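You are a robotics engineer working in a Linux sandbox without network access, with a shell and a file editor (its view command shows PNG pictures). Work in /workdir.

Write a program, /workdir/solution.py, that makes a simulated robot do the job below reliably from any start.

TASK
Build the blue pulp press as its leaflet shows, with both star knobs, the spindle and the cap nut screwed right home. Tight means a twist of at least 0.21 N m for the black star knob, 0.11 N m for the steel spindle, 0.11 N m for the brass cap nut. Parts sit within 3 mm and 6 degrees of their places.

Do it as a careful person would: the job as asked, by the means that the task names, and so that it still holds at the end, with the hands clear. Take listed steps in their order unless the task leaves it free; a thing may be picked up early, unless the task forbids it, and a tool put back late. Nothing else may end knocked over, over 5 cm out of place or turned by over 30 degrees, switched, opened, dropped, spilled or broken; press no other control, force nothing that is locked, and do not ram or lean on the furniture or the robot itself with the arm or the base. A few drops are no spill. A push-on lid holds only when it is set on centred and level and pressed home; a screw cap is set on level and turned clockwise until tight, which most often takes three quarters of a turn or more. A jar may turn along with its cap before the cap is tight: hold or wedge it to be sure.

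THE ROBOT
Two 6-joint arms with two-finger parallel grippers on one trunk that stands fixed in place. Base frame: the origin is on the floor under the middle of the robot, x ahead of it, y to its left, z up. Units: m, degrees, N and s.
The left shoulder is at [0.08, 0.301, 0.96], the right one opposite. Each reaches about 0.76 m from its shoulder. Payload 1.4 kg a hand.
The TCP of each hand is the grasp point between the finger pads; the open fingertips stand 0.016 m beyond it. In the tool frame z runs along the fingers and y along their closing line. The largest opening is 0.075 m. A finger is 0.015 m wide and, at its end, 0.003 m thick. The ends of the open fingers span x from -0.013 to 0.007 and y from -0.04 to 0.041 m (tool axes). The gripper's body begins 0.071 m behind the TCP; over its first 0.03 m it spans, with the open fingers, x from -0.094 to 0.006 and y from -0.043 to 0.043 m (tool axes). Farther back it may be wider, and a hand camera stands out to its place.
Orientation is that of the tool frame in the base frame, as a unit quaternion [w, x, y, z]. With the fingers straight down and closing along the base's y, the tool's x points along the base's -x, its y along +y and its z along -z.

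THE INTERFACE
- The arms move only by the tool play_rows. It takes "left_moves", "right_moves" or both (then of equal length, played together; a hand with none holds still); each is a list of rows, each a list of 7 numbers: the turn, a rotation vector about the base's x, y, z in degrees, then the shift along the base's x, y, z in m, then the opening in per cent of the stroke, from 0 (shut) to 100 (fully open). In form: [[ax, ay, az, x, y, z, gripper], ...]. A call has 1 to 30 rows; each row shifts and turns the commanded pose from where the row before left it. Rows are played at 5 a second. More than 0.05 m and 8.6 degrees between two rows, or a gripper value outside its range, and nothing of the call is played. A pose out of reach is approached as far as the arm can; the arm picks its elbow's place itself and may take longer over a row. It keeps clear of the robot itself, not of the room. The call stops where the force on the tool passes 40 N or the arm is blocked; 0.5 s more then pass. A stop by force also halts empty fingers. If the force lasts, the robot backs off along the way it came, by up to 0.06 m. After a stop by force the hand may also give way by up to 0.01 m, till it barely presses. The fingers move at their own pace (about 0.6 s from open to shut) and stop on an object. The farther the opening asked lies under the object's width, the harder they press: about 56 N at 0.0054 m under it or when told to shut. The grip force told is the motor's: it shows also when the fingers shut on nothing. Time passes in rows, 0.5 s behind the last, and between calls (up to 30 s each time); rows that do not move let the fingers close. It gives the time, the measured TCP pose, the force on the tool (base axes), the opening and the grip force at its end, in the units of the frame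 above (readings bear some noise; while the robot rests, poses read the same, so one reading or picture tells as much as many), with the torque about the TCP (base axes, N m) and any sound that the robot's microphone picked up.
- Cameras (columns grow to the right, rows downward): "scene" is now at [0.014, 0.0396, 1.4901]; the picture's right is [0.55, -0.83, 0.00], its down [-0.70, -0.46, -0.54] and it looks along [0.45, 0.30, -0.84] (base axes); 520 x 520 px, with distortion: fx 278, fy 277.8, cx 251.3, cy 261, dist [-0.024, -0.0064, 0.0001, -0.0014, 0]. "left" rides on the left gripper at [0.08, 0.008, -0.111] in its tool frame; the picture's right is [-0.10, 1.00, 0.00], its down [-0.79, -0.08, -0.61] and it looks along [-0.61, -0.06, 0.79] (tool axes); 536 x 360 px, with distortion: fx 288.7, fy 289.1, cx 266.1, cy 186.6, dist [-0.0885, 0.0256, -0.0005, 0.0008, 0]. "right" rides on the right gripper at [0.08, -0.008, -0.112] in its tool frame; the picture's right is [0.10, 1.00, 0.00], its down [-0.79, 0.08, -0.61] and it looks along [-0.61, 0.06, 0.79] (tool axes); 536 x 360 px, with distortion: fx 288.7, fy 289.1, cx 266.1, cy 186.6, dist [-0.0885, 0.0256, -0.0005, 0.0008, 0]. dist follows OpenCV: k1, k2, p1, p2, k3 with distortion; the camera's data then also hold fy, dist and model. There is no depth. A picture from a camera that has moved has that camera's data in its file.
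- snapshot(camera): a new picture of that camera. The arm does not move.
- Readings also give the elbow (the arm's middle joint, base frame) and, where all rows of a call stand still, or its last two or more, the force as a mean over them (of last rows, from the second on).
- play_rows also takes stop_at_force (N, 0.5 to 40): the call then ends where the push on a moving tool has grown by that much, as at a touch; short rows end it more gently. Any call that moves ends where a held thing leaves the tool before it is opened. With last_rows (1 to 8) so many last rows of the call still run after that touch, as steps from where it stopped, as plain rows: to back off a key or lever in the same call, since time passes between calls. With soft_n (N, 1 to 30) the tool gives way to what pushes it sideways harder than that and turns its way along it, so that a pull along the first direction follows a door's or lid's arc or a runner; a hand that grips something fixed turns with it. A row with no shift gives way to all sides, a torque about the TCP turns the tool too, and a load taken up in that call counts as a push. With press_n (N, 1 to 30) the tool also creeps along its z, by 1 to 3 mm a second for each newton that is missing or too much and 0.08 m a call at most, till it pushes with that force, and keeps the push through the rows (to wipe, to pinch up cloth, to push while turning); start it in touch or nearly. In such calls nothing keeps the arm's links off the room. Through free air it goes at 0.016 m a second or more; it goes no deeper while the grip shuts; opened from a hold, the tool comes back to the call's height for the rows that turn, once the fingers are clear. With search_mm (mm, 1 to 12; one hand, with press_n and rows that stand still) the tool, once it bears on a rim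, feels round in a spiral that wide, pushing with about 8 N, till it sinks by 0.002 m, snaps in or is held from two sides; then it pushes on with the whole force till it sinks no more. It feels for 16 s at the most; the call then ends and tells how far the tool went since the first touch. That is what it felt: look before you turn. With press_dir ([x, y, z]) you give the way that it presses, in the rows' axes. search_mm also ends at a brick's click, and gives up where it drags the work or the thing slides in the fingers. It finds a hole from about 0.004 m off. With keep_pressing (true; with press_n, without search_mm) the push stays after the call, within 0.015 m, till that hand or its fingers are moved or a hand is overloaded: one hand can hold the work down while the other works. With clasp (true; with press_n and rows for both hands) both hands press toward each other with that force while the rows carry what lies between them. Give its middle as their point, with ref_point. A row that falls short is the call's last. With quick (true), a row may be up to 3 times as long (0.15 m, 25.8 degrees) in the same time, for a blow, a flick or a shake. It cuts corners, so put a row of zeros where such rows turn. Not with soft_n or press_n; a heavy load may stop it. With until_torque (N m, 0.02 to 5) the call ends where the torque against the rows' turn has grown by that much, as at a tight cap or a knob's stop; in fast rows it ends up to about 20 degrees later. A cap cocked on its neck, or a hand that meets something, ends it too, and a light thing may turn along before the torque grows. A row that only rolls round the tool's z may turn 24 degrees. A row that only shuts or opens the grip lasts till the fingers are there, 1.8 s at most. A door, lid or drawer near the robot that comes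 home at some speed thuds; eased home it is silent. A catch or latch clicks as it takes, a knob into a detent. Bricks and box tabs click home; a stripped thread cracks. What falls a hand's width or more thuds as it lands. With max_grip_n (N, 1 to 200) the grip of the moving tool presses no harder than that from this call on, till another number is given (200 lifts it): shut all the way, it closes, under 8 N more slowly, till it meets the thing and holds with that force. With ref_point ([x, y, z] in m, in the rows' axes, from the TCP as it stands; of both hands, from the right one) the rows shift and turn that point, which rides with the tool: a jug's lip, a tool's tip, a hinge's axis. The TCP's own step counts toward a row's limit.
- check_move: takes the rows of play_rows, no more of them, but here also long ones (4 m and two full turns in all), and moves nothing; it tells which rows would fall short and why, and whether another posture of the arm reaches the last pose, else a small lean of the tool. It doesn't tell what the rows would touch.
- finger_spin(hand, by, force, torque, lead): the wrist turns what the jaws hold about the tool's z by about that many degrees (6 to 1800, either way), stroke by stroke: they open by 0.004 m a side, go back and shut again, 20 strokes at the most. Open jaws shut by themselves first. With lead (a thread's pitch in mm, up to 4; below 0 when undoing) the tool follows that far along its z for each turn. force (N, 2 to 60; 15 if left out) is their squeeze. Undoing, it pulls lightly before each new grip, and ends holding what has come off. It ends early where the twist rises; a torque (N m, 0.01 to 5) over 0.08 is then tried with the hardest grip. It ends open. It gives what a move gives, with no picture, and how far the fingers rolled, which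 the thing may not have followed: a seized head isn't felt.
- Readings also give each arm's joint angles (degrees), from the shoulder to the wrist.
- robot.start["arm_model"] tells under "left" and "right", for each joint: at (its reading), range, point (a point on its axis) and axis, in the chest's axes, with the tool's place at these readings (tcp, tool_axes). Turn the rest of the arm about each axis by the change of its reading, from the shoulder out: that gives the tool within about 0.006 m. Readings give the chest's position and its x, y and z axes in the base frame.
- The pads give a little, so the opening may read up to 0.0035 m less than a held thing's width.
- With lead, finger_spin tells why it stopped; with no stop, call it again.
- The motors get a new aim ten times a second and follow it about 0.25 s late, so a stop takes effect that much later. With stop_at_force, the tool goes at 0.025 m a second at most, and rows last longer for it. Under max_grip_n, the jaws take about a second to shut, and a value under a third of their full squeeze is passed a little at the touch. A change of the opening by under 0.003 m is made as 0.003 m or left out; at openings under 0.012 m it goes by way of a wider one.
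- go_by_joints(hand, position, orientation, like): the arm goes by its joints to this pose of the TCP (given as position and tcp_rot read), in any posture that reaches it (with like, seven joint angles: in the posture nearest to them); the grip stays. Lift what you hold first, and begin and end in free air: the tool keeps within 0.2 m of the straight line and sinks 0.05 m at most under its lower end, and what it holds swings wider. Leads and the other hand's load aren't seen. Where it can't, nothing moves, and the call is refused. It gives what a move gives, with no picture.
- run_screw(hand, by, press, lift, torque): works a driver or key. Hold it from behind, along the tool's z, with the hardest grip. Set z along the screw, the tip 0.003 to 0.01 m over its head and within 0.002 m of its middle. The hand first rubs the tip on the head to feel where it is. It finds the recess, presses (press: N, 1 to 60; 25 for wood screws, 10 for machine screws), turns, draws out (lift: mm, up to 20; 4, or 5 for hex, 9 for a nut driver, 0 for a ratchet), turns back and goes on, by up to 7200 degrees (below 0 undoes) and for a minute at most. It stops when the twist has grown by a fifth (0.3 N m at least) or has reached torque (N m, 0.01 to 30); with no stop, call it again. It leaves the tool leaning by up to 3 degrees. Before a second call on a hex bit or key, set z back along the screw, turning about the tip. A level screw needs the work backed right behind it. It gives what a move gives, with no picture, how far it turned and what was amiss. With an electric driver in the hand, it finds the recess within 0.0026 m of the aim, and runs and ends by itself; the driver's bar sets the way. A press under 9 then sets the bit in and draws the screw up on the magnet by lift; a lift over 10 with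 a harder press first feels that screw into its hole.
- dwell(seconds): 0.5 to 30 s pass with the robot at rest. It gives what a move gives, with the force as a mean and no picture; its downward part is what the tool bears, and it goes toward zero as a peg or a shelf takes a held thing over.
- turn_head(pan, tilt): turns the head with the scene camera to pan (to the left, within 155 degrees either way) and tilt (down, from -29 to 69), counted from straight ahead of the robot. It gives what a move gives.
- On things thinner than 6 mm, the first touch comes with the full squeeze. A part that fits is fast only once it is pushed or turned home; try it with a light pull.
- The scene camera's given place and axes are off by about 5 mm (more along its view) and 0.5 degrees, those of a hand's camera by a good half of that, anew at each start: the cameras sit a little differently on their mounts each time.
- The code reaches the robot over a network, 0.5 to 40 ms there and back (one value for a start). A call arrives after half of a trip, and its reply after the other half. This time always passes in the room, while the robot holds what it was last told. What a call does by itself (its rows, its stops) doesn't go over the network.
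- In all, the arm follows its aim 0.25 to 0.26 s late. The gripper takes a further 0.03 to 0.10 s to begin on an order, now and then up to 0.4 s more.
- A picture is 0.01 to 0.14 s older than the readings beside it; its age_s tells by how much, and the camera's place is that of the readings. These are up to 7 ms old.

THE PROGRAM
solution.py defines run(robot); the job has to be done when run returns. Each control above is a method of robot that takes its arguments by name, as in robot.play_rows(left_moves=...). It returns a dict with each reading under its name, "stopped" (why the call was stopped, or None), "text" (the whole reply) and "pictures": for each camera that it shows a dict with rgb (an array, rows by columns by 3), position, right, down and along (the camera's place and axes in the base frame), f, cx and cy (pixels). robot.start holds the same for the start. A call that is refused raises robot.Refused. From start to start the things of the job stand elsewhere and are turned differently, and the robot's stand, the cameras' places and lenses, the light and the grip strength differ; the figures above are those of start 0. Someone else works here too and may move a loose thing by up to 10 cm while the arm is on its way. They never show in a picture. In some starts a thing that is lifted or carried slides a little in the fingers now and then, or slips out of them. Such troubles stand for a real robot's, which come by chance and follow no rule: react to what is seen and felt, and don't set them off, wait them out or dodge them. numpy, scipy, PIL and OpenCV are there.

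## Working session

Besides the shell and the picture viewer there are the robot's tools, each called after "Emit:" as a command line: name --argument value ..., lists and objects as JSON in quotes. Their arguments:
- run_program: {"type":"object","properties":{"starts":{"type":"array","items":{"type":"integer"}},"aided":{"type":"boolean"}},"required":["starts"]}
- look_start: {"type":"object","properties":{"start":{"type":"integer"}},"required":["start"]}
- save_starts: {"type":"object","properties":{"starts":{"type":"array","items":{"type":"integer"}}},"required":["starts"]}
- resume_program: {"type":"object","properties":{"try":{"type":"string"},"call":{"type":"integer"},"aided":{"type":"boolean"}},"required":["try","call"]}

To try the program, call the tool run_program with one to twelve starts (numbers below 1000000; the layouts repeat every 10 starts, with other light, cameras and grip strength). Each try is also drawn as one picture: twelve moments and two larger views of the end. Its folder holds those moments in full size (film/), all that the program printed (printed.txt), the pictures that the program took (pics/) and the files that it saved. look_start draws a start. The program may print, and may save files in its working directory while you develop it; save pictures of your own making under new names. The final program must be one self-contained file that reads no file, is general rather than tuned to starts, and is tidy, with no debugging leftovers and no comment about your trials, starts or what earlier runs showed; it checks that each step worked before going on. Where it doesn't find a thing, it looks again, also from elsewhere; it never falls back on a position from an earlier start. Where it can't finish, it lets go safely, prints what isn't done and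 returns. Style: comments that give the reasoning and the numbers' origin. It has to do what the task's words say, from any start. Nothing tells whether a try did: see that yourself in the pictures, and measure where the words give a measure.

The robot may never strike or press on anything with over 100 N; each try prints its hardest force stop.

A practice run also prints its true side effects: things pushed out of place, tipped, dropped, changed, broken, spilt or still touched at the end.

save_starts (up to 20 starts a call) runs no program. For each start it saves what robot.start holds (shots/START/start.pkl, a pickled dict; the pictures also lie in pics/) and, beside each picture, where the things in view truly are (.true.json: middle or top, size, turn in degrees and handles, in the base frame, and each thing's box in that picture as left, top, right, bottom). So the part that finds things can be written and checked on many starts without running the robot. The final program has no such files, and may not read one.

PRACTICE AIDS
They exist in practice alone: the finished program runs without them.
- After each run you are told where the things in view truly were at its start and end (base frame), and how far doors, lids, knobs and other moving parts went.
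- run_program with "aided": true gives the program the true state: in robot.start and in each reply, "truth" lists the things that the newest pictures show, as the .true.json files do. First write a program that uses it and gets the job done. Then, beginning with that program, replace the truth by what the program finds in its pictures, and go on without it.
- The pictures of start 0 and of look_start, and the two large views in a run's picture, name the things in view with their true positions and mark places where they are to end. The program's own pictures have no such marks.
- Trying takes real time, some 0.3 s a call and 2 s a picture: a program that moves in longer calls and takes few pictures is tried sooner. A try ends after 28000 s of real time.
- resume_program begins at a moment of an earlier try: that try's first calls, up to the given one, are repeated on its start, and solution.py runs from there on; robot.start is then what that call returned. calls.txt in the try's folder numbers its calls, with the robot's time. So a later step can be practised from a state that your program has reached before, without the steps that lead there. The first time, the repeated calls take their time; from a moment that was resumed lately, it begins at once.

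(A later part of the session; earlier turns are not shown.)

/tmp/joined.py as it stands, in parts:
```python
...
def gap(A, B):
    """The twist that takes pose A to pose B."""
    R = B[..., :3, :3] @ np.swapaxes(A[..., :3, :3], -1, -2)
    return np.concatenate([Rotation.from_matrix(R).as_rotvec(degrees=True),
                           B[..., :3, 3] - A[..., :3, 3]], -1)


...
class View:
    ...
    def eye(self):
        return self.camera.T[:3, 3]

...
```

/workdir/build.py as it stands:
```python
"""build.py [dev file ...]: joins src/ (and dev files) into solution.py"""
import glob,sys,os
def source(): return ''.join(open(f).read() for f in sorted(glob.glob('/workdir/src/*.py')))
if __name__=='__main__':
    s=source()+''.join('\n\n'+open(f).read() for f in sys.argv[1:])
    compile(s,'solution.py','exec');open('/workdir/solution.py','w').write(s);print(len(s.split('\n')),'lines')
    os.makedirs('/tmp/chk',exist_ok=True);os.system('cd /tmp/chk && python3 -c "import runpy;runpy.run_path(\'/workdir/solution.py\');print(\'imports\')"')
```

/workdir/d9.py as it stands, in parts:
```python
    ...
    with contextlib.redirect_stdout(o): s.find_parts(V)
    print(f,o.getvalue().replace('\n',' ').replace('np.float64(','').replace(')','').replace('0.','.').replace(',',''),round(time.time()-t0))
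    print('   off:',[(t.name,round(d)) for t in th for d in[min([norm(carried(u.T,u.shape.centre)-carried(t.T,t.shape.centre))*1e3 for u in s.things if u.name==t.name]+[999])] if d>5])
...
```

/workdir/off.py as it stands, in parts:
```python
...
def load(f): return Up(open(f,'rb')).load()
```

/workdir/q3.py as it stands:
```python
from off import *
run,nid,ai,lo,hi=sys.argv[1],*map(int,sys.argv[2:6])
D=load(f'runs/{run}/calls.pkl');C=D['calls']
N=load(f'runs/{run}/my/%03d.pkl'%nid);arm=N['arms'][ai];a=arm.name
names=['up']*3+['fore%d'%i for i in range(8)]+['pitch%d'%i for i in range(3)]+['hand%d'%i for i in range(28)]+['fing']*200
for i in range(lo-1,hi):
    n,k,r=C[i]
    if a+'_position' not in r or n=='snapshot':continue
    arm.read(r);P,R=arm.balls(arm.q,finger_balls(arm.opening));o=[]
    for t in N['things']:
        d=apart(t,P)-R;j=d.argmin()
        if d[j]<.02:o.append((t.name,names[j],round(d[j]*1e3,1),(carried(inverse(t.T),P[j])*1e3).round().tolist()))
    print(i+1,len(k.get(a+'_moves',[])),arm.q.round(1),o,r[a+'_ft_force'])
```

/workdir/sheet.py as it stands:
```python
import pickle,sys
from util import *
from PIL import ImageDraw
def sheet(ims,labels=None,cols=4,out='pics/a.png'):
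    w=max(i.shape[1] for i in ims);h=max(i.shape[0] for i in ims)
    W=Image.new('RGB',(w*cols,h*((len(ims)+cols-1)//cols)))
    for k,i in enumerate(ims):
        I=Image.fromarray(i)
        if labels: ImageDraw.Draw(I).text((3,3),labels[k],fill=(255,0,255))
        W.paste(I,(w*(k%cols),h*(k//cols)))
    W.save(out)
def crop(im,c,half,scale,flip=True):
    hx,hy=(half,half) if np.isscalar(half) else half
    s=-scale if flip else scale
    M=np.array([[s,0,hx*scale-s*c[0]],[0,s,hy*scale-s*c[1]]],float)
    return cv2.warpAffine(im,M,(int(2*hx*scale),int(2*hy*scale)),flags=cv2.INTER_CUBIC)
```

View /workdir/runs/026_start89/film.png

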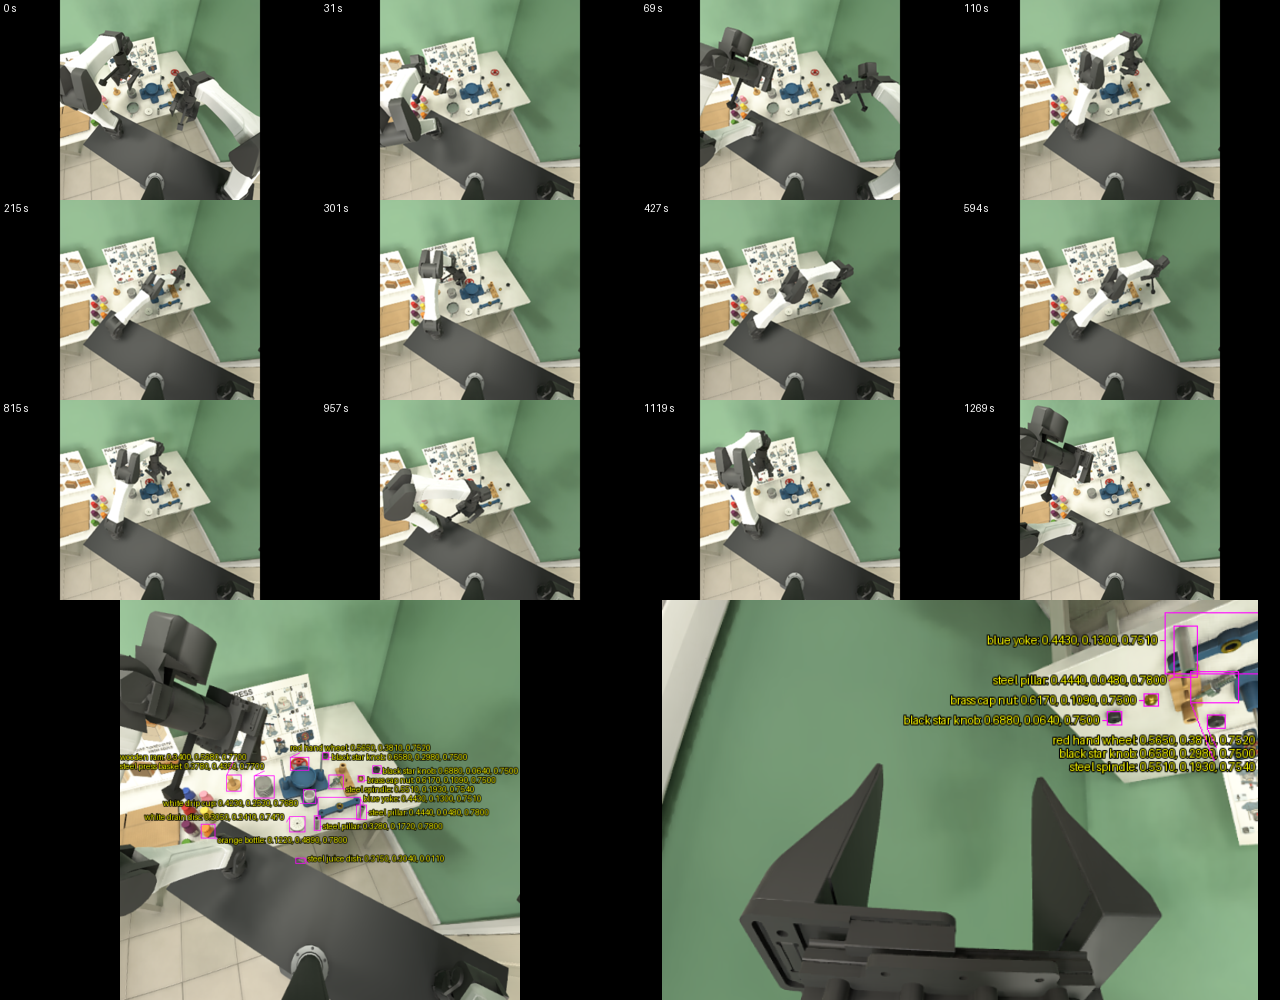

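View /workdir/runs/026_start82/film.png

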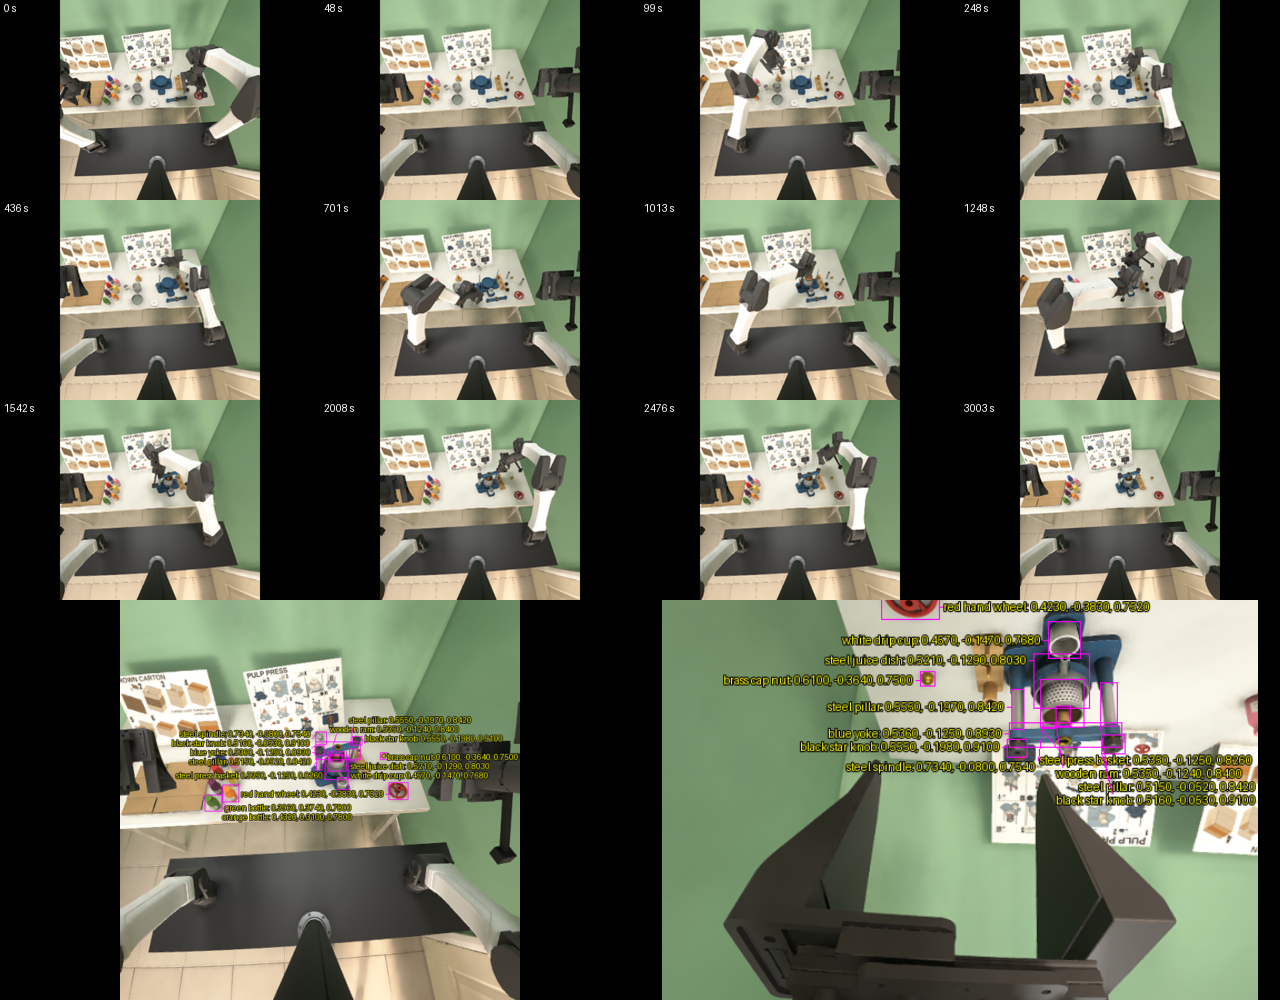

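```bash
cd /workdir && cat q1.py; python3 q3.py 026_start82 3 1 78 100 | sed 's/np.float64//g' | cut -c1-260;  python3 q3.py 026_start82 9 1 144 160 | sed 's/np.float64//g'| cut -c1-260
```

```text
from off import *
run,nid,ai,lo,hi=sys.argv[1],int(sys.argv[2]),int(sys.argv[3]),int(sys.argv[4]),int(sys.argv[5])
D=load(f'runs/{run}/calls.pkl');C=D['calls']
N=load(f'runs/{run}/my/%03d.pkl'%nid);arm=N['arms'][ai];w=N['subjects'][-1];k_=arm.name
for i in range(lo-1,hi):
    n,k,r=C[i]
    if k_+'_position' not in r or n=='snapshot': print(i+1,n,k);continue
    arm.read(r);T=arm.hand.T;p=carried(T,PINCH)
    rows=k.get(k_+'_moves')
    print(i+1,n[:4],len(rows or []),'sum',np.sum(rows,0)[:6]*[1,1,1,1e3,1e3,1e3] if rows else '','pinch',((p-w.T[:3,3])*1e3).round(1),'q',arm.reading.round(1),np.array(r[k_+'_joint angles'])[2],'F',r[k_+'_ft_force'],r['stopped'] or '')
    t=[l for l in r['text'].split('\n') if 'reach' in l or 'leant' in l or 'short' in l]
    if t: print('    ',t)
78 1 [ 28.3  54.   38.2  66.9 103.9  64. ] [] [-0.1, 0.5, 2.2]
79 3 [ 28.3  54.   38.3  66.9 103.9  64. ] [] [0.8, -0.1, 1.9]
80 12 [ 9.9 77.4 36.5  7.2 79.9 95.8] [] [-2.4, 0.3, 1.5]
81 9 [10.1 85.  35.7  0.9 80.3 96.4] [('base', 'fore7', (14.5), [144.0, 4.0, 182.0])] [-6.8, -2.5, 3.1]
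83 3 [10.1 85.1 36.1  0.5 81.1 96.9] [('base', 'fore7', (14.4), [144.0, 4.0, 180.0])] [-6.3, -1.2, 2.1]
84 3 [10.1 85.2 36.5 -1.  81.9 97.5] [('base', 'fore7', (14.4), [144.0, 3.0, 178.0])] [-3.5, -1.2, 3.1]
85 1 [10.1 85.2 36.2 -0.9 81.9 97.5] [('base', 'fore7', (14.4), [144.0, 3.0, 178.0])] [-0.7, 0.5, -0.1]
87 3 [10.1 85.5 35.8 -0.6 81.9 97.5] [('base', 'fore7', (14.3), [144.0, 4.0, 178.0])] [-7.5, -1.6, 2.8]
88 1 [10.1 85.5 35.9 -0.7 81.9 97.5] [('base', 'fore7', (14.3), [144.0, 4.0, 178.0])] [-5.2, -0.7, 0.8]
89 20 [ 9.4 97.4 20.5  5.6 79.2 95.7] [('base', 'hand23', (13.7), [1.0, 68.0, 89.0]), ('leaflet', 'fing', (16.2), [116.0, -22.0, 6.0]), ('holder', 'pitch0', (8.9), [-20.0, 74.0, 97.0]), ('spindle', 'fing', (2.8), [-9.0, 9.0, 78.0])] [0.8, 0.8, 3.6]
90 4 [ 9.4 95.1 16.7  5.9 79.2 95.9] [] [-3.3, -1.5, 2.9]
91 3 [ 9.4 98.8 16.9  7.8 79.2 95.5] [('base', 'hand23', (17.1), [1.0, 69.0, 93.0]), ('leaflet', 'fing', (17.1), [115.0, -21.0, 10.0]), ('holder', 'pitch0', (12.8), [-21.0, 75.0, 100.0]), ('spindle', 'fing', (4.5), [-4.0, 18.0, 58.0])] [0.1, 0.1, 0.8]
92 3 [ 9.4 99.  16.7  8.3 79.1 95.5] [('base', 'hand23', (15.2), [1.0, 68.0, 91.0]), ('leaflet', 'fing', (16.7), [116.0, -20.0, 10.0]), ('holder', 'pitch0', (11.1), [-21.0, 74.0, 99.0]), ('spindle', 'fing', (2.9), [-10.0, 9.0, 78.0])] [0.4, -1.0, -0.5]
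93 3 [ 9.4 97.3 17.   9.5 79.1 96.1] [('spindle', 'fing', (9.0), [-13.0, 22.0, 50.0])] [-2.6, -0.4, 1.3]
94 1 [ 9.4 99.  17.8 10.  79.  96.1] [('base', 'hand23', (7.2), [1.0, 65.0, 84.0]), ('leaflet', 'fing', (16.2), [110.0, -28.0, -3.0]), ('holder', 'pitch0', (3.0), [-20.0, 71.0, 91.0]), ('spindle', 'fing', (-4.0), [3.0, 4.0, 82.0])] [4.2, 1.1, -1.9]
95 17 [ 9.4 96.1 15.2 11.4 78.3 96.1] [] [-2.0, 0.2, 4.0]
96 15 [ 9.9 95.7 24.2  3.7 79.5 97. ] [('base', 'hand23', (15.2), [-3.0, 67.0, 92.0]), ('leaflet', 'fing', (17.1), [112.0, -21.0, 10.0]), ('holder', 'pitch0', (9.5), [-25.0, 72.0, 97.0]), ('spindle', 'fing', (0.1), [-10.0, 5.0, 76.0])] [5.9, 0.8, -2.1]
97 16 [10.3 87.5 39.6 -1.4 78.6 99.7] [('base', 'fore7', (13.7), [144.0, -5.0, 144.0]), ('holder', 'pitch0', (13.5), [-28.0, 60.0, 102.0]), ('spindle', 'fing', (-6.4), [0.0, 0.0, 56.0])] [10.6, 1.4, -4.7]
98 8 [10.2 89.1 36.1  0.6 78.4 99.7] [('base', 'fore7', (14.2), [144.0, -1.0, 144.0]), ('holder', 'pitch0', (13.5), [-27.0, 63.0, 101.0]), ('spindle', 'fing', (-6.1), [1.0, 8.0, 48.0])] [-10.7, -1.0, 3.8]
99 13 [10.2 79.6 42.2  5.  78.4 99.7] [('base', 'fore7', (19.3), [144.0, -1.0, 202.0])] [9.3, 1.9, -3.0]
100 0 [10.2 79.6 42.2  5.  78.4 99.7] [('base', 'fore7', (19.3), [144.0, -1.0, 202.0])] [9.7, 1.2, -3.1]
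145 0 [  0.7  68.8  28.3  52.1  58.2 -49.9] [] [-4.1, -0.7, 0.6]
146 1 [  0.8  68.2  29.9  50.7  58.2 -49.9] [] [2.2, 0.1, 1.6]
147 3 [  0.8  68.2  29.6  50.9  58.2 -49.9] [] [0.8, 0.4, 1.9]
148 8 [ -1.2  45.   43.4  60.6  57.2 -51.5] [] [9.2, -0.7, 3.0]
149 24 [ 9.6 73.5 36.2 14.5 77.7 91.4] [] [-11.2, -2.2, 0.1]
150 9 [ 9.6 80.2 36.6  5.8 77.5 91.8] [] [2.6, 0.3, -0.1]
151 0 [ 9.6 80.2 36.7  5.8 77.5 91.8] [] [3.0, -0.1, -1.5]
152 1 [ 9.6 80.1 37.1  5.6 77.5 91.8] [] [2.1, 0.6, -0.4]
153 0 [ 9.6 80.1 36.8  5.8 77.5 91.8] [] [2.0, 0.6, -0.7]
154 0 [ 9.6 80.1 36.8  5.8 77.5 91.8] [] [1.3, 0.1, 0.1]
155 0 [ 9.6 80.1 36.8  5.8 77.5 91.8] [] [1.7, 0.2, 0.4]
156 1 [ 9.6 80.1 36.8  5.8 77.5 91.8] [] [2.4, 0.9, -0.9]
157 3 [ 9.6 80.1 36.8  5.8 77.5 91.8] [] [1.5, 0.3, -1.3]
158 8 [ 9.6 81.3 34.9  2.6 77.1 90.7] [] [-7.7, -1.4, 5.1]
159 0 [ 9.5 81.3 34.7  2.6 77.  90.7] [] [4.4, 0.5, 0.8]
160 1 [ 9.5 81.4 34.5  2.6 77.  90.7] [] [0.8, -1.3, -0.4]
```

```bash
cd /workdir && python3 - <<'E'
from off import *
D=load('runs/026_start82/calls.pkl');C=D['calls']
N=load('runs/026_start82/my/003.pkl');arm=N['arms'][1];print('offset',arm.offset,gap(np.eye(4),arm.usual_stand)*[1,1,1,1e3,1e3,1e3])
for m in D['moves']:
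    if m['arm']=='right' and m['goal'][1]>70: print('q0',m['q0'].round(1),'goal',m['goal'].round(1),'q',m['q'].round(1),'aim',m['aim'].round(1),'read',m['read'].round(1))
for i in list(range(78,100))+list(range(144,152)):
    n,k,r=C[i]
    if n!='snapshot':print(i+1,n,len(k.get('right_moves',[])),r['right_joint angles'],r['right_position'],r['right_ft_force'],r['t'])
print(C[149][2]['text'])
print(np.array(C[149][1]['right_moves']).round(4))
E
```

```text
offset [ 0.51  1.26 -0.36 -2.41  0.61  1.47] [ 0.1  -0.63  0.    2.52 -2.78  1.28]
q0 [ 28.3  53.9  38.3  66.9 103.9  63.9] goal [10.1 77.5 37.7  6.8 80.1 96.3] q [ 9.9 77.4 36.5  7.2 79.9 95.8] aim [ 8.9 77.9 37.4  8.1 78.4 95.6] read [ 9.2 76.2 36.8  9.5 79.2 94.4]
q0 [ 9.9 77.4 36.5  7.2 79.9 95.8] goal [10.1 85.5 35.4  1.2 80.1 96.3] q [10.1 85.  35.7  0.9 80.3 96.4] aim [10.2 85.8 35.1  2.5 80.3 95.6] read [ 9.8 83.8 36.1  3.3 79.8 95. ]
q0 [10.1 85.5 35.9 -0.7 81.9 97.5] goal [ 9.6 97.9 16.7  7.5 79.6 96. ] q [ 9.4 97.4 20.5  5.6 79.2 95.7] aim [ 8.4 98.5 19.8 10.6 77.9 93.7] read [ 8.7 96.2 20.9  8.  78.5 94.2]
q0 [ 9.4 99.  17.8 10.  79.  96.1] goal [ 9.4 97.6 17.8 10.  79.  96.1] q [ 9.4 96.1 15.2 11.4 78.3 96.1] aim [ 8.8 94.3 19.8 12.6 78.2 94.7] read [ 8.7 94.8 15.6 13.8 77.6 94.5]
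q0 [ 9.4 96.1 15.2 11.4 78.3 96.1] goal [10.6 86.8 39.7  0.5 78.5 99.5] q [10.3 87.5 39.6 -1.4 78.6 99.7] aim [10.7 83.5 41.1  1.9 76.8 98.9] read [10.  86.2 40.   1.  77.9 98.3]
q0 [10.3 87.5 39.6 -1.4 78.6 99.7] goal [10.2 88.7 37.   0.  78.5 99.6] q [10.2 89.1 36.1  0.6 78.4 99.7] aim [ 9.  89.5 36.   3.7 76.8 98.4] read [ 9.5 87.9 36.5  3.1 77.7 98.2]
q0 [10.2 89.1 36.1  0.6 78.4 99.7] goal [10.2 78.7 42.6  4.6 78.4 99.7] q [10.2 79.6 42.2  5.  78.4 99.7] aim [ 9.5 75.4 44.   8.2 77.6 98.2] read [ 9.6 78.2 42.6  7.4 77.7 98.1]
q0 [ -1.2  45.   43.4  60.6  57.2 -51.5] goal [ 9.6 74.  34.3 15.  77.4 91.6] q [ 9.6 73.5 36.2 14.5 77.7 91.4] aim [ 9.6 74.3 34.6 16.1 77.7 91. ] read [ 9.3 72.3 36.6 16.8 77.2 90. ]
q0 [ 5.2 62.2 45.  20.9 96.3  1.9] goal [ -2.2  71.8  35.8  19.9  75.9 -17.1] q [ -2.3  71.9  35.8  20.4  75.9 -17.5] aim [ -3.4  72.4  35.2  21.4  74.2 -19.6] read [ -3.   70.7  36.1  22.8  75.2 -19.1]
79 play_rows 3 [28.0, 52.7, 0.0, 38.6, 69.3, 103.4, 62.5] [0.5356, -0.0477, 0.9365] [0.8, -0.1, 1.9] 199.7
80 play_rows 12 [9.2, 76.1, 0.0, 37.0, 9.4, 79.2, 94.6] [0.7592, -0.1117, 0.8621] [-2.4, 0.3, 1.5] 202.7
81 play_rows 9 [9.8, 83.7, 0.0, 36.3, 3.1, 79.8, 95.1] [0.7565, -0.1062, 0.7957] [-6.8, -2.5, 3.1] 205.0
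83 play_rows 3 [9.6, 83.9, 0.0, 36.4, 3.0, 80.6, 95.4] [0.7578, -0.1105, 0.7931] [-6.3, -1.2, 2.1] 207.7
84 play_rows 3 [9.5, 84.0, 0.0, 36.7, 1.5, 81.4, 96.1] [0.7611, -0.1129, 0.7944] [-3.5, -1.2, 3.1] 208.9
85 play_rows 1 [9.5, 84.1, 0.0, 36.5, 1.6, 81.2, 96.0] [0.7614, -0.113, 0.795] [-0.7, 0.5, -0.1] 209.6
87 play_rows 3 [9.5, 84.3, 0.0, 36.1, 1.7, 81.2, 96.0] [0.7615, -0.1131, 0.7943] [-7.5, -1.6, 2.8] 211.8
88 play_rows 1 [9.5, 84.3, 0.0, 36.1, 1.8, 81.2, 96.0] [0.7617, -0.1132, 0.7948] [-5.2, -0.7, 0.8] 212.5
89 play_rows 20 [8.7, 96.3, 0.0, 20.8, 8.1, 78.5, 94.1] [0.7565, -0.1162, 0.7444] [0.8, 0.8, 3.6] 217.0
90 play_rows 4 [9.0, 94.0, 0.0, 16.6, 8.6, 78.5, 94.4] [0.7738, -0.1096, 0.8036] [-3.3, -1.5, 2.9] 218.4
91 play_rows 3 [9.1, 98.1, 0.0, 16.2, 10.7, 78.4, 94.0] [0.7567, -0.1111, 0.7481] [0.1, 0.1, 0.8] 219.6
92 play_rows 3 [9.0, 97.5, 0.0, 17.8, 10.3, 78.4, 94.2] [0.7555, -0.1124, 0.7454] [0.4, -1.0, -0.5] 220.7
93 play_rows 3 [8.9, 95.9, 0.0, 17.5, 11.8, 78.3, 94.7] [0.759, -0.1127, 0.7621] [-2.6, -0.4, 1.3] 221.8
94 play_rows 1 [8.8, 97.6, 0.0, 18.7, 12.0, 78.3, 94.7] [0.7488, -0.1152, 0.7321] [4.2, 1.1, -1.9] 222.6
95 play_rows 17 [8.7, 94.8, 0.0, 15.5, 13.9, 77.5, 94.5] [0.7631, -0.1128, 0.7843] [-2.0, 0.2, 4.0] 226.5
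96 play_rows 15 [9.5, 94.4, 0.0, 24.5, 6.0, 79.0, 95.6] [0.7546, -0.1076, 0.7466] [5.9, 0.8, -2.1] 230.0
97 play_rows 16 [10.0, 86.2, 0.0, 39.7, 1.3, 77.9, 98.2] [0.7377, -0.1018, 0.7492] [10.6, 1.4, -4.7] 233.8
98 play_rows 8 [9.5, 88.0, 0.0, 36.3, 3.2, 77.6, 98.2] [0.7414, -0.1066, 0.7473] [-10.7, -1.0, 3.8] 235.9
99 play_rows 13 [9.6, 78.2, 0.0, 42.7, 7.4, 77.7, 98.2] [0.7391, -0.1066, 0.8039] [9.3, 1.9, -3.0] 239.0
100 go_by_joints 0 [9.6, 78.2, 0.0, 42.7, 7.4, 77.7, 98.2] [0.7391, -0.1066, 0.8039] [9.7, 1.2, -3.1] 239.8
145 play_rows 0 [0.4, 67.8, 0.0, 28.3, 54.7, 57.6, -51.3] [0.6634, -0.2359, 0.8767] [-4.1, -0.7, 0.6] 396.5
146 play_rows 1 [0.4, 67.0, 0.0, 30.0, 53.3, 57.6, -51.3] [0.6645, -0.2355, 0.877] [2.2, 0.1, 1.6] 397.6
147 play_rows 3 [0.4, 67.0, 0.0, 30.0, 53.3, 57.6, -51.3] [0.6645, -0.2355, 0.8769] [0.8, 0.4, 1.9] 398.8
148 play_rows 8 [-1.9, 43.7, 0.0, 43.8, 62.9, 56.4, -53.1] [0.5977, -0.2551, 1.0065] [9.2, -0.7, 3.0] 401.1
149 play_rows 24 [9.3, 72.4, 0.0, 36.3, 17.0, 77.0, 90.0] [0.7444, -0.1071, 0.8859] [-11.2, -2.2, 0.1] 406.5
150 play_rows 9 [9.1, 78.9, 0.0, 37.2, 8.0, 76.9, 90.4] [0.7509, -0.1075, 0.8299] [2.6, 0.3, -0.1] 408.1
151 go_by_joints 0 [9.1, 79.0, 0.0, 37.1, 8.2, 76.9, 90.4] [0.7509, -0.108, 0.8297] [3.0, -0.1, -1.5] 408.8
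152 play_rows 1 [9.1, 79.0, 0.0, 37.1, 8.2, 76.9, 90.4] [0.7506, -0.1083, 0.8298] [2.1, 0.6, -0.4] 409.8
t: 408.1
left_position: [0.234, 0.3011, 1.1614]
left_tcp_rot: [0.339, 0.013, 0.941, 0.009]
left_ft_force: [-0.2, 0.1, -0.8]
left_moment: [0.01, 0.0, -0.02]
left_grip_width: 0.0749
left_gripper_force: 0.0
left_joint angles: [0.9, -30.6, 0.0, 86.5, 84.5, 91.1, -1.1]
left_elbow: [-0.055, 0.302, 1.187]
right_position: [0.7509, -0.1075, 0.8299]
right_tcp_rot: [0.223, 0.531, 0.701, 0.42]
right_ft_force: [2.6, 0.3, -0.1]
right_moment: [-0.01, -0.05, -0.01]
right_grip_width: 0.0
right_gripper_force: 43.0
right_joint angles: [9.1, 78.9, 0.0, 37.2, 8.0, 76.9, 90.4]
right_elbow: [0.3359, -0.2559, 1.011]
right joints allow a turn about the tool's z of: [20.0, -30.0]
the right forearm leant on something, up to 108 N
chest position: [-0.0001, 0.0001, 0.9599]
chest axes: [[1.0, 0.0, 0.0], [0.0, 1.0, 0.0], [0.0, 0.0, 1.0]]
head pan, tilt: [-3.9, 62.6]
stops so far: 1
stopped in row 6 (right hand): the arm was blocked; the commanded pose is now the measured one
[[-0.52  0.74  0.68 -0.   -0.   -0.01  0.  ]
 [ 0.03 -0.16  0.    0.    0.   -0.02  0.  ]
 [ 1.44  0.17  0.55 -0.    0.   -0.03  0.  ]
 [ 0.11 -0.17  0.03 -0.    0.   -0.02  0.  ]
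 [ 0.05 -0.09  0.02 -0.   -0.   -0.01  0.  ]
 [ 0.02 -0.03  0.01 -0.   -0.   -0.    0.  ]
 [ 0.    0.    0.    0.    0.    0.    0.  ]
 [ 0.    0.    0.    0.    0.    0.    0.  ]
 [ 0.    0.    0.    0.    0.    0.    0.  ]]
```

```bash
cd /workdir && python3 - <<'E'
from off import *
D=load('runs/026_start82/calls.pkl');C=D['calls']
last={}
for i,(n,k,r) in enumerate(C[:230]):
    for t in r.get('truth') or []:
        if t['name'].split()[-1] in('base','holder','spindle'):
            v=(tuple(t['centre']),t.get('yaw'))
            if last.get(t['name'])!=v: print(i+1,n,k.get('camera'),t['name'],v)
            last[t['name']]=v
for i in range(99,146):
    n,k,r=C[i]
    a='left' if 'left_moves' in k or k.get('hand')=='left' else 'right'
    if n!='snapshot':print(i+1,n,a,len(k.get(a+'_moves',[])),r[a+'_joint angles'],r[a+'_position'],r[a+'_ft_force'],r['t'],[l for l in r['text'].split('\n') if 'lean' in l or 'heard' in l])
    else:print(i+1,k,[(t['centre'],t['yaw']) for t in r['truth'] if 'base' in t['name']])
E
```

```text
1 go_by_joints None steel spindle ((0.74, -0.087, 0.754), 140.0)
2 play_rows None wooden parts holder ((0.555, -0.23, 0.763), -90.0)
2 play_rows None blue press base ((0.531, -0.07, 0.828), -90.0)
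96 play_rows None steel spindle ((0.74, -0.087, 0.754), 143.0)
97 play_rows None steel spindle ((0.734, -0.079, 0.754), 117.0)
98 play_rows None steel spindle ((0.734, -0.08, 0.754), 118.0)
104 play_rows None blue press base ((0.51, -0.127, 0.828), -78.0)
104 play_rows None wooden parts holder ((0.56, -0.245, 0.763), -81.0)
106 go_by_joints None blue press base ((0.507, -0.133, 0.828), -75.0)
106 go_by_joints None wooden parts holder ((0.561, -0.249, 0.763), -79.0)
100 go_by_joints left 0 [0.0, -30.9, 0.0, 86.4, 84.4, 89.9, -1.8] [0.2337, 0.301, 1.1631] [0.2, 0.0, 3.1] 239.8 []
101 play_rows left 5 [0.9, -36.8, 0.0, 99.9, 76.9, 90.7, -1.3] [0.2336, 0.3004, 1.1233] [0.3, 1.8, 2.6] 241.3 []
102 go_by_joints right 0 [9.6, 78.3, 0.0, 42.5, 7.5, 77.7, 98.2] [0.7391, -0.1062, 0.8032] [1.6, 0.6, -0.3] 242.3 []
103 play_rows right 27 [8.8, 73.9, 0.0, 38.1, 24.5, 75.3, 44.6] [0.6982, -0.1279, 0.8117] [3.6, 0.0, -2.9] 248.4 []
104 play_rows right 27 [13.7, 69.3, 0.0, 32.1, 52.2, 66.1, -24.6] [0.618, -0.1116, 0.8365] [-2.7, 16.2, -3.3] 254.3 []
105 {'camera': 'right'} [([0.51, -0.127, 0.828], -78.0)]
106 go_by_joints right 0 [13.3, 68.7, 0.0, 30.9, 52.6, 67.4, -26.4] [0.6258, -0.1187, 0.848] [-9.9, 0.0, -0.4] 255.6 []
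107 play_rows right 9 [16.3, 44.3, 0.0, 37.7, 73.5, 77.9, -2.5] [0.5277, -0.1291, 1.0086] [4.2, 0.4, 0.3] 258.2 []
108 play_rows right 14 [26.8, 47.9, 0.0, 51.8, 61.1, 107.1, 53.3] [0.5338, -0.078, 0.9165] [1.2, 0.5, 2.4] 261.5 []
109 {'camera': 'right'} [([0.507, -0.133, 0.828], -75.0)]
110 go_by_joints right 0 [26.8, 48.1, 0.0, 52.2, 60.9, 107.1, 53.3] [0.5328, -0.0787, 0.9131] [2.3, 1.6, -0.3] 290.2 []
111 play_rows right 7 [18.0, 38.8, 0.0, 58.3, 57.1, 97.5, 30.1] [0.5418, -0.1427, 0.9606] [8.1, 4.1, 2.5] 292.2 []
112 play_rows right 8 [8.2, 59.5, 0.0, 44.0, 42.0, 83.3, -3.2] [0.6504, -0.1978, 0.8725] [-9.9, -0.6, -0.5] 294.3 []
113 play_rows right 8 [11.5, 62.0, 0.0, 46.3, 34.5, 82.4, -8.6] [0.6593, -0.1622, 0.8462] [0.1, 0.3, 1.9] 296.4 []
114 {'camera': 'right'} [([0.507, -0.133, 0.828], -75.0)]
115 go_by_joints right 0 [11.4, 62.1, 0.0, 46.1, 34.5, 82.5, -8.6] [0.6602, -0.1633, 0.8466] [-0.6, -0.5, -0.3] 299.3 []
116 play_rows right 9 [20.3, 37.7, 0.0, 51.3, 54.6, 88.2, 2.1] [0.5571, -0.109, 1.0133] [7.7, 2.5, 3.1] 301.6 []
117 play_rows right 12 [24.9, 48.8, 0.0, 45.5, 68.6, 92.9, 42.2] [0.5114, -0.0675, 0.9347] [-8.5, -3.4, -2.6] 304.5 []
118 {'camera': 'right'} [([0.507, -0.133, 0.828], -75.0)]
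119 go_by_joints right 0 [24.8, 48.8, 0.0, 45.5, 68.6, 92.8, 42.2] [0.5117, -0.0679, 0.9351] [-4.3, -2.6, -1.8] 305.9 []
120 play_rows right 12 [10.0, 52.7, 0.0, 41.7, 75.4, 72.2, -15.4] [0.5245, -0.1773, 0.9215] [-10.2, -0.9, -2.4] 308.8 []
121 play_rows right 17 [-6.0, 62.6, 0.0, 37.6, 77.9, 44.7, -89.2] [0.5792, -0.2673, 0.875] [-8.3, 2.3, -0.9] 312.7 []
122 {'camera': 'right'} [([0.507, -0.133, 0.828], -75.0)]
123 go_by_joints right 0 [-6.1, 62.4, 0.0, 38.0, 77.6, 44.7, -89.3] [0.5791, -0.2677, 0.8753] [-0.3, -1.2, -0.2] 318.0 []
124 play_rows right 27 [0.3, 58.3, 0.0, 45.6, 65.3, 83.2, 55.8] [0.5761, -0.2416, 0.8629] [7.5, -0.1, 0.1] 323.9 []
125 {'camera': 'right'} [([0.507, -0.133, 0.828], -75.0)]
126 go_by_joints right 0 [0.2, 58.5, 0.0, 45.3, 65.5, 83.1, 55.7] [0.5762, -0.2419, 0.8628] [-0.8, 0.1, -0.3] 326.3 []
127 play_rows right 16 [6.7, 57.5, 0.0, 44.6, 57.4, 99.9, -11.6] [0.5979, -0.2746, 0.8728] [1.3, -0.3, -1.8] 330.1 []
128 {'camera': 'right'} [([0.507, -0.133, 0.828], -75.0)]
129 go_by_joints right 0 [6.6, 57.3, 0.0, 44.9, 57.2, 99.9, -11.6] [0.5977, -0.2751, 0.8728] [5.6, 0.1, 1.3] 332.6 []
130 play_rows right 6 [3.7, 45.7, 0.0, 57.6, 57.5, 91.1, -28.6] [0.564, -0.2914, 0.9065] [7.7, 2.1, 0.6] 334.3 []
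131 play_rows right 11 [10.7, 47.2, 0.0, 65.3, 53.1, 75.9, -57.1] [0.551, -0.2024, 0.8585] [0.9, 0.5, 1.8] 337.1 []
132 {'camera': 'right'} [([0.507, -0.133, 0.828], -75.0)]
133 go_by_joints right 0 [10.6, 47.3, 0.0, 65.2, 53.2, 76.0, -57.1] [0.5513, -0.2031, 0.8586] [-3.5, 0.5, -1.3] 339.8 []
134 play_rows right 10 [23.9, 31.9, 0.0, 43.9, 81.7, 85.0, -33.3] [0.4668, -0.1299, 1.0647] [0.0, -0.7, -2.6] 342.4 []
135 play_rows right 13 [17.8, 57.1, 0.0, 43.2, 56.7, 83.1, -36.6] [0.5906, -0.1356, 0.8817] [-3.7, 0.0, -0.6] 345.5 []
136 {'camera': 'right'} [([0.507, -0.133, 0.828], -75.0)]
137 go_by_joints right 0 [17.9, 57.2, 0.0, 43.1, 56.8, 83.1, -36.6] [0.5906, -0.1353, 0.882] [-3.4, -0.1, -1.0] 348.6 []
138 play_rows right 9 [23.7, 35.8, 0.0, 41.6, 79.6, 86.8, -18.4] [0.4795, -0.1213, 1.0481] [1.5, -0.1, -1.3] 350.9 []
139 play_rows right 19 [26.8, 56.0, 0.0, 32.1, 76.7, 97.2, 70.6] [0.5252, -0.0422, 0.9357] [-8.7, -5.3, -2.5] 355.2 []
140 {'camera': 'right'} [([0.507, -0.133, 0.828], -75.0)]
141 go_by_joints right 0 [26.7, 55.8, 0.0, 32.5, 76.5, 97.2, 70.6] [0.5253, -0.0425, 0.9362] [-3.6, -1.2, -1.3] 356.7 []
142 play_rows right 16 [-2.0, 39.6, 0.0, 40.5, 79.0, 67.0, -19.9] [0.525, -0.2647, 1.0318] [7.5, 0.0, 3.1] 360.4 []
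143 play_rows right 12 [0.2, 67.4, 0.0, 28.3, 54.8, 57.7, -51.2] [0.6639, -0.2383, 0.8806] [-4.1, -0.2, 1.4] 363.4 []
144 {'camera': 'right'} [([0.507, -0.133, 0.828], -75.0)]
145 play_rows left 13 [0.9, -30.6, 0.0, 86.7, 84.5, 91.0, -1.1] [0.234, 0.3011, 1.1602] [-0.2, -1.5, -4.8] 396.5 []
146 play_rows right 1 [0.4, 67.0, 0.0, 30.0, 53.3, 57.6, -51.3] [0.6645, -0.2355, 0.877] [2.2, 0.1, 1.6] 397.6 []
```

```bash
cd /workdir && cat sl.py; python3 sl.py 2>&1 | cut -c1-260 | tail -30; python3 - <<'E'
from off import *
D=load('runs/026_start89/calls.pkl');C=D['calls']
for i in range(180,190):
    n,k,r=C[i];a='left'
    if n!='snapshot':print(i+1,n,len(k.get(a+'_moves',[])),r[a+'_joint angles'],r[a+'_position'],r['t'],np.sum(k.get(a+'_moves',[[0]*7]),0).round(3))
E
```

```text
from off import *
tot=0
for f in sorted(glob.glob('runs/0[12]*/calls.pkl')):
    try:C=load(f)['calls']
    except Exception as e: continue
    for i,(n,k,r) in enumerate(C):
        tx=r.get('text','')
        if 'left the tool' in (r.get('stopped') or '') or 'thud' in tx:
            s='left' if 'left_moves' in k else 'right'
            print(f[5:17],i,(r.get('stopped') or '')[:70],'z',r[s+'_position'][2],'w',r[s+'_grip_width'],'before',C[i-1][2].get(s+'_grip_width'),[l[:60] for l in tx.split('\n') if 'thud' in l])
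020_start30/ 240 stopped in row 1 (left hand): the held thing left the tool; the comman z 0.7796 w 0.0211 before 0.063 []
020_start30/ 1442 stopped in row 27 (left hand): the held thing left the tool; the comma z 0.922 w 0.0256 before 0.0326 []
020_start30/ 1490 stopped in row 25 (left hand): the held thing left the tool; the comma z 0.926 w 0.0061 before 0.0326 []
020_start30/ 1589 stopped in row 23 (left hand): the held thing left the tool; the comma z 0.921 w 0.0 before 0.032 []
020_start30/ 1648 stopped in row 25 (left hand): the held thing left the tool; the comma z 0.9225 w 0.0 before 0.0323 []
020_start30/ 1658 stopped in row 22 (left hand): the held thing left the tool; the comma z 0.9238 w 0.0 before 0.0323 []
020_start32/ 1159  z 0.9175 w 0.0305 before 0.0307 ['heard: thud, thud, thud, thud']
020_start32/ 1163 stopped in row 13 (right hand): the held thing left the tool; the comm z 0.9329 w 0.0 before 0.0302 []
020_start34/ 787 stopped in row 12 (left hand): the held thing left the tool; the comma z 0.9383 w 0.0 before 0.0314 []
020_start35/ 491 stopped in row 7 (right hand): the held thing left the tool; the comma z 0.887 w 0.0169 before None ['heard: thud']
020_start38/ 684 stopped in row 12 (right hand): the held thing left the tool; the comm z 0.9367 w 0.0007 before 0.0314 []
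023_start40/ 807 stopped in row 5 (left hand): the held thing left the tool; the comman z 0.8698 w 0.0 before None []
023_start49/ 576 stopped in row 6 (left hand): the held thing left the tool; the comman z 0.9829 w 0.0 before 0.005 []
024_start50/ 471 stopped in row 6 (left hand): the held thing left the tool; the comman z 0.8557 w 0.0 before 0.0192 []
024_start56/ 1261 stopped in row 26 (left hand): the held thing left the tool; the comma z 0.9779 w 0.0 before 0.0249 []
025_start68/ 381  z 0.9367 w 0.0387 before 0.0187 ['heard: thud']
025_start68/ 609 stopped in row 9 (right hand): the held thing left the tool; the comma z 0.8146 w 0.0169 before 0.0321 []
026_start80/ 1407  z 0.9524 w 0.0448 before 0.0249 ['heard: thud']
026_start88/ 157  z 0.9077 w 0.0252 before 0.0051 ['heard: thud']
026_start89/ 186 stopped in row 3 (left hand): the held thing left the tool; the comman z 0.8704 w 0.0 before 0.0048 ['heard: thud, thud']
181 play_rows 3 [-16.8, 18.8, 0.0, 138.7, 18.9, 89.4, 2.9] [0.2766, 0.3614, 0.7636] 372.2 [-0.09  0.45 -0.15 -0.   -0.   -0.   96.  ]
182 play_rows 1 [-16.8, 18.8, 0.0, 138.7, 18.9, 89.5, 2.9] [0.2769, 0.3616, 0.7638] 373.0 [ 0.58 -1.82  0.35  0.01  0.01  0.01 32.  ]
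183 play_rows 1 [-16.8, 18.8, 0.0, 138.7, 18.9, 89.4, 2.9] [0.277, 0.3617, 0.7638] 374.3 [0. 0. 0. 0. 0. 0. 0.]
184 play_rows 11 [-16.9, 9.1, 0.0, 134.7, 32.1, 89.4, 2.9] [0.279, 0.3625, 0.8153] 377.1 [ 0.36 -1.32  0.11  0.01  0.    0.06  0.  ]
186 play_rows 14 [12.7, -0.1, 0.0, 131.6, 46.7, 92.6, 53.5] [0.2725, 0.2238, 0.864] 381.7 [-0.42  0.79 21.88 -0.01 -0.14  0.05  0.  ]
187 play_rows 18 [10.7, 4.3, 0.0, 125.4, 48.0, 92.5, 51.5] [0.2996, 0.2272, 0.8704] 383.4 [-1.54  2.31 -0.56  0.2   0.09 -0.02  0.  ]
188 go_by_joints 0 [10.9, 4.3, 0.0, 125.4, 48.0, 92.5, 51.6] [0.2993, 0.2264, 0.8707] 384.1 [0 0 0 0 0 0 0]
189 play_rows 4 [10.9, 4.3, 0.0, 125.4, 48.0, 92.5, 51.6] [0.2994, 0.2263, 0.8708] 385.5 [0. 0. 0. 0. 0. 0. 0.]
190 play_rows 1 [10.9, 4.3, 0.0, 125.4, 48.0, 92.5, 51.6] [0.2994, 0.2264, 0.8708] 386.4 [ 0.  0.  0.  0.  0.  0. 16.]
```

```bash
cd /workdir && for s in 80 81 83 84 85 86 87 88; do echo "== $s"; grep -n "mishap\|FORCED\|again\|at seat\|stress\|SKIP" runs/026_start$s/dev.txt | cut -c1-200; done
```

```text
== 80
90:[230] mishap the cup won't go in
221:FORCED LOSS pillar
222:[547] mishap forced loss
223:[560] at seat #75 0.87 0.0574 [ 0.1  0.2 37.9 -0.3 -0.3  0.3]
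680:FORCED DROP wheel -24.958423271340237 [0.28 0.48 0.92]
682:[1412] mishap forced drop
684:[1421] again #168 True
== 81
165:[417] mishap the pillar sits askew
219:FORCED DROP knob 94.63039165273301 [ 0.38 -0.24  0.8 ]
220:[544] mishap forced drop
222:[556] again #74 False
224:[556] again #75 False
226:[559] again #76 False
228:[559] again #77 False
230:[584] again #78 False
232:[584] again #79 False
234:[607] again #80 False
236:[607] again #81 False
238:[607] mishap the knob is nowhere to be seen
240:[613] again #82 False
242:[613] again #83 False
244:[616] again #84 False
246:[616] again #85 False
248:[638] again #86 False
250:[638] again #87 False
252:[664] again #88 False
254:[664] again #89 False
256:[664] mishap the knob is nowhere to be seen
258:[671] again #90 True
== 83
26:FORCED DROP cup 57.50888033025671 [0.56 0.22 0.79]
27:[95] mishap forced drop
29:[104] again #5 True
291:[676] mishap the fingers missed the knob
== 84
106:[268] mishap the ram is not where it was
108:[275] again #33 True
572:FORCED LOSS wheel
573:[1187] mishap forced loss
574:[1198] at seat #133 0.72 0.14 [ -0.   -0.6 142.6   0.2   0.4   0.2]
584:FORCED DROP nut 89.24582819859137 [ 0.38 -0.18  0.79]
585:[1223] mishap forced drop
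587:[1235] again #137 True
815:[1565] mishap the nut is not where it was
816:[1574] at seat #165 0.22 0.49 0.54 0.53 [  0.2   1.4 168.2   0.8   1.    0.8]
== 85
185:FORCED LOSS yoke
186:[466] mishap forced loss
187:[478] at seat #63 0.86 0.0768 [ 0.2  1.3  0.2 -0.5 -0.1  0.2]
404:[874] mishap the spindle is not where it was
407:[896] again #106 True
427:[931] mishap the fingers don't get round the spindle
668:   stress 2.0 turned 1.7 M [-0.01, -0.07, 0.47] F [7.7, -0.7, 3.0] w 0.0238
669:   stress 4.5 turned 4.0 M [-0.06, 0.09, 0.68] F [8.1, -0.8, 0.8] w 0.0238
670:   stress 7.0 turned 6.1 M [-0.11, 0.06, 0.74] F [7.0, -1.2, 1.1] w 0.0238
671:   stress 9.5 turned 8.5 M [-0.06, 0.04, 0.66] F [6.0, -1.0, 0.9] w 0.0241
672:   stress 12.0 turned 11.1 M [-0.06, 0.01, 0.64] F [7.4, 1.0, 0.2] w 0.0244
673:   stress 14.5 turned 13.4 M [-0.04, 0.03, 0.6] F [6.1, 0.0, 0.5] w 0.0244
674:   stress 17.0 turned 16.0 M [-0.11, -0.03, 0.51] F [6.3, 0.4, 0.9] w 0.0244
675:   stress 19.5 turned 18.7 M [-0.02, 0.07, 0.47] F [6.8, 1.4, 0.6] w 0.0244
676:   stress 22.0 turned 21.5 M [-0.04, 0.06, 0.39] F [7.3, 0.4, 0.2] w 0.0241
677:   stress 24.5 turned 24.2 M [-0.02, -0.02, 0.34] F [6.3, 1.2, -0.5] w 0.0241
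678:   stress 27.0 turned 26.7 M [-0.05, 0.0, 0.23] F [6.6, 2.0, -0.3] w 0.0238
679:   stress 29.5 turned 29.2 M [-0.02, 0.01, 0.31] F [6.3, 2.5, 0.1] w 0.0238
680:   stress 32.0 turned 31.6 M [-0.07, 0.1, 0.44] F [5.7, 1.3, 0.5] w 0.0238
681:   stress 34.5 turned 33.1 M [-0.02, 0.12, 0.67] F [7.4, 0.0, -0.2] w 0.0238
682:   stress 37.0 turned 35.2 M [-0.03, 0.09, 0.75] F [7.8, 0.5, 1.1] w 0.0238
683:   stress 39.5 turned 37.9 M [-0.01, 0.13, 0.75] F [7.1, 0.4, 0.1] w 0.0241
== 86
90:FORCED DROP basket 84.4464182195671 [0.35 0.16 0.8 ]
91:[220] mishap forced drop
93:[229] again #28 True
433:[899] mishap the fingers missed the spindle
436:[919] again #106 True
452:[948] mishap there is less room round the spindle than it seemed
581:FORCED LOSS nut
582:[1235] mishap forced loss
583:[1245] at seat #148 0.67 0.65 0.26 0.53 [-0.8  0.3 15.   0.7  0.   5.6]
== 87
76:FORCED LOSS disc
77:[200] mishap forced loss
78:[211] at seat #23 0.84 0.37 [-1.  -0.4 60.1 -1.6  0.4  0.2]
427:FORCED LOSS spindle
428:[902] mishap forced loss
429:[914] at seat #111 0.60 0.59 0.39 0.32 0.30 0.20 [ -0.4   0.7 105.9  -0.3  -0.4  10.9]
== 88
56:FORCED DROP dish -14.985668936476499 [0.47 0.04 0.88]
58:[162] mishap forced drop
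60:[172] again #15 False
62:[172] again #16 False
64:[175] again #17 False
66:[175] again #18 False
68:[199] again #19 False
70:[199] again #20 False
72:[223] again #21 False
74:[223] again #22 False
76:[223] mishap the dish is nowhere to be seen
78:[231] again #23 False
80:[231] again #24 False
82:[234] again #25 False
84:[234] again #26 False
86:[254] again #27 False
88:[254] again #28 False
90:[278] again #29 False
92:[278] again #30 False
94:[278] mishap the dish is nowhere to be seen
96:[286] again #31 False
98:[286] again #32 False
100:[289] again #33 False
102:[289] again #34 False
104:[314] again #35 False
106:[314] again #36 False
108:[342] again #37 False
110:[342] again #38 False
112:[342] mishap the dish is nowhere to be seen
114:[350] again #39 False
116:[350] again #40 False
118:[353] again #41 False
120:[353] again #42 False
122:[373] again #43 False
124:[373] again #44 False
126:[397] again #45 False
128:[397] again #46 False
130:[397] mishap the dish is nowhere to be seen
132:[405] again #47 False
134:[405] again #48 False
136:[408] again #49 False
138:[408] again #50 False
140:[430] again #51 False
142:[430] again #52 False
144:[454] again #53 False
146:[454] again #54 False
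148:[454] mishap the dish is nowhere to be seen
150:[462] again #55 False
152:[462] again #56 False
154:[466] again #57 False
156:[466] again #58 False
158:[489] again #59 False
160:[489] again #60 False
162:[512] again #61 False
164:[512] again #62 False
166:[512] mishap the dish is nowhere to be seen
168:[520] again #63 False
170:[520] again #64 False
172:[523] again #65 False
174:[523] again #66 False
176:[546] again #67 False
178:[546] again #68 False
180:[570] again #69 False
182:[570] again #70 False
184:[570] mishap the dish is nowhere to be seen
186:[578] again #71 False
188:[578] again #72 False
190:[582] again #73 False
192:[582] again #74 False
194:[604] again #75 False
196:[604] again #76 False
198:[626] again #77 False
200:[626] again #78 False
203:SKIPPED dish
```

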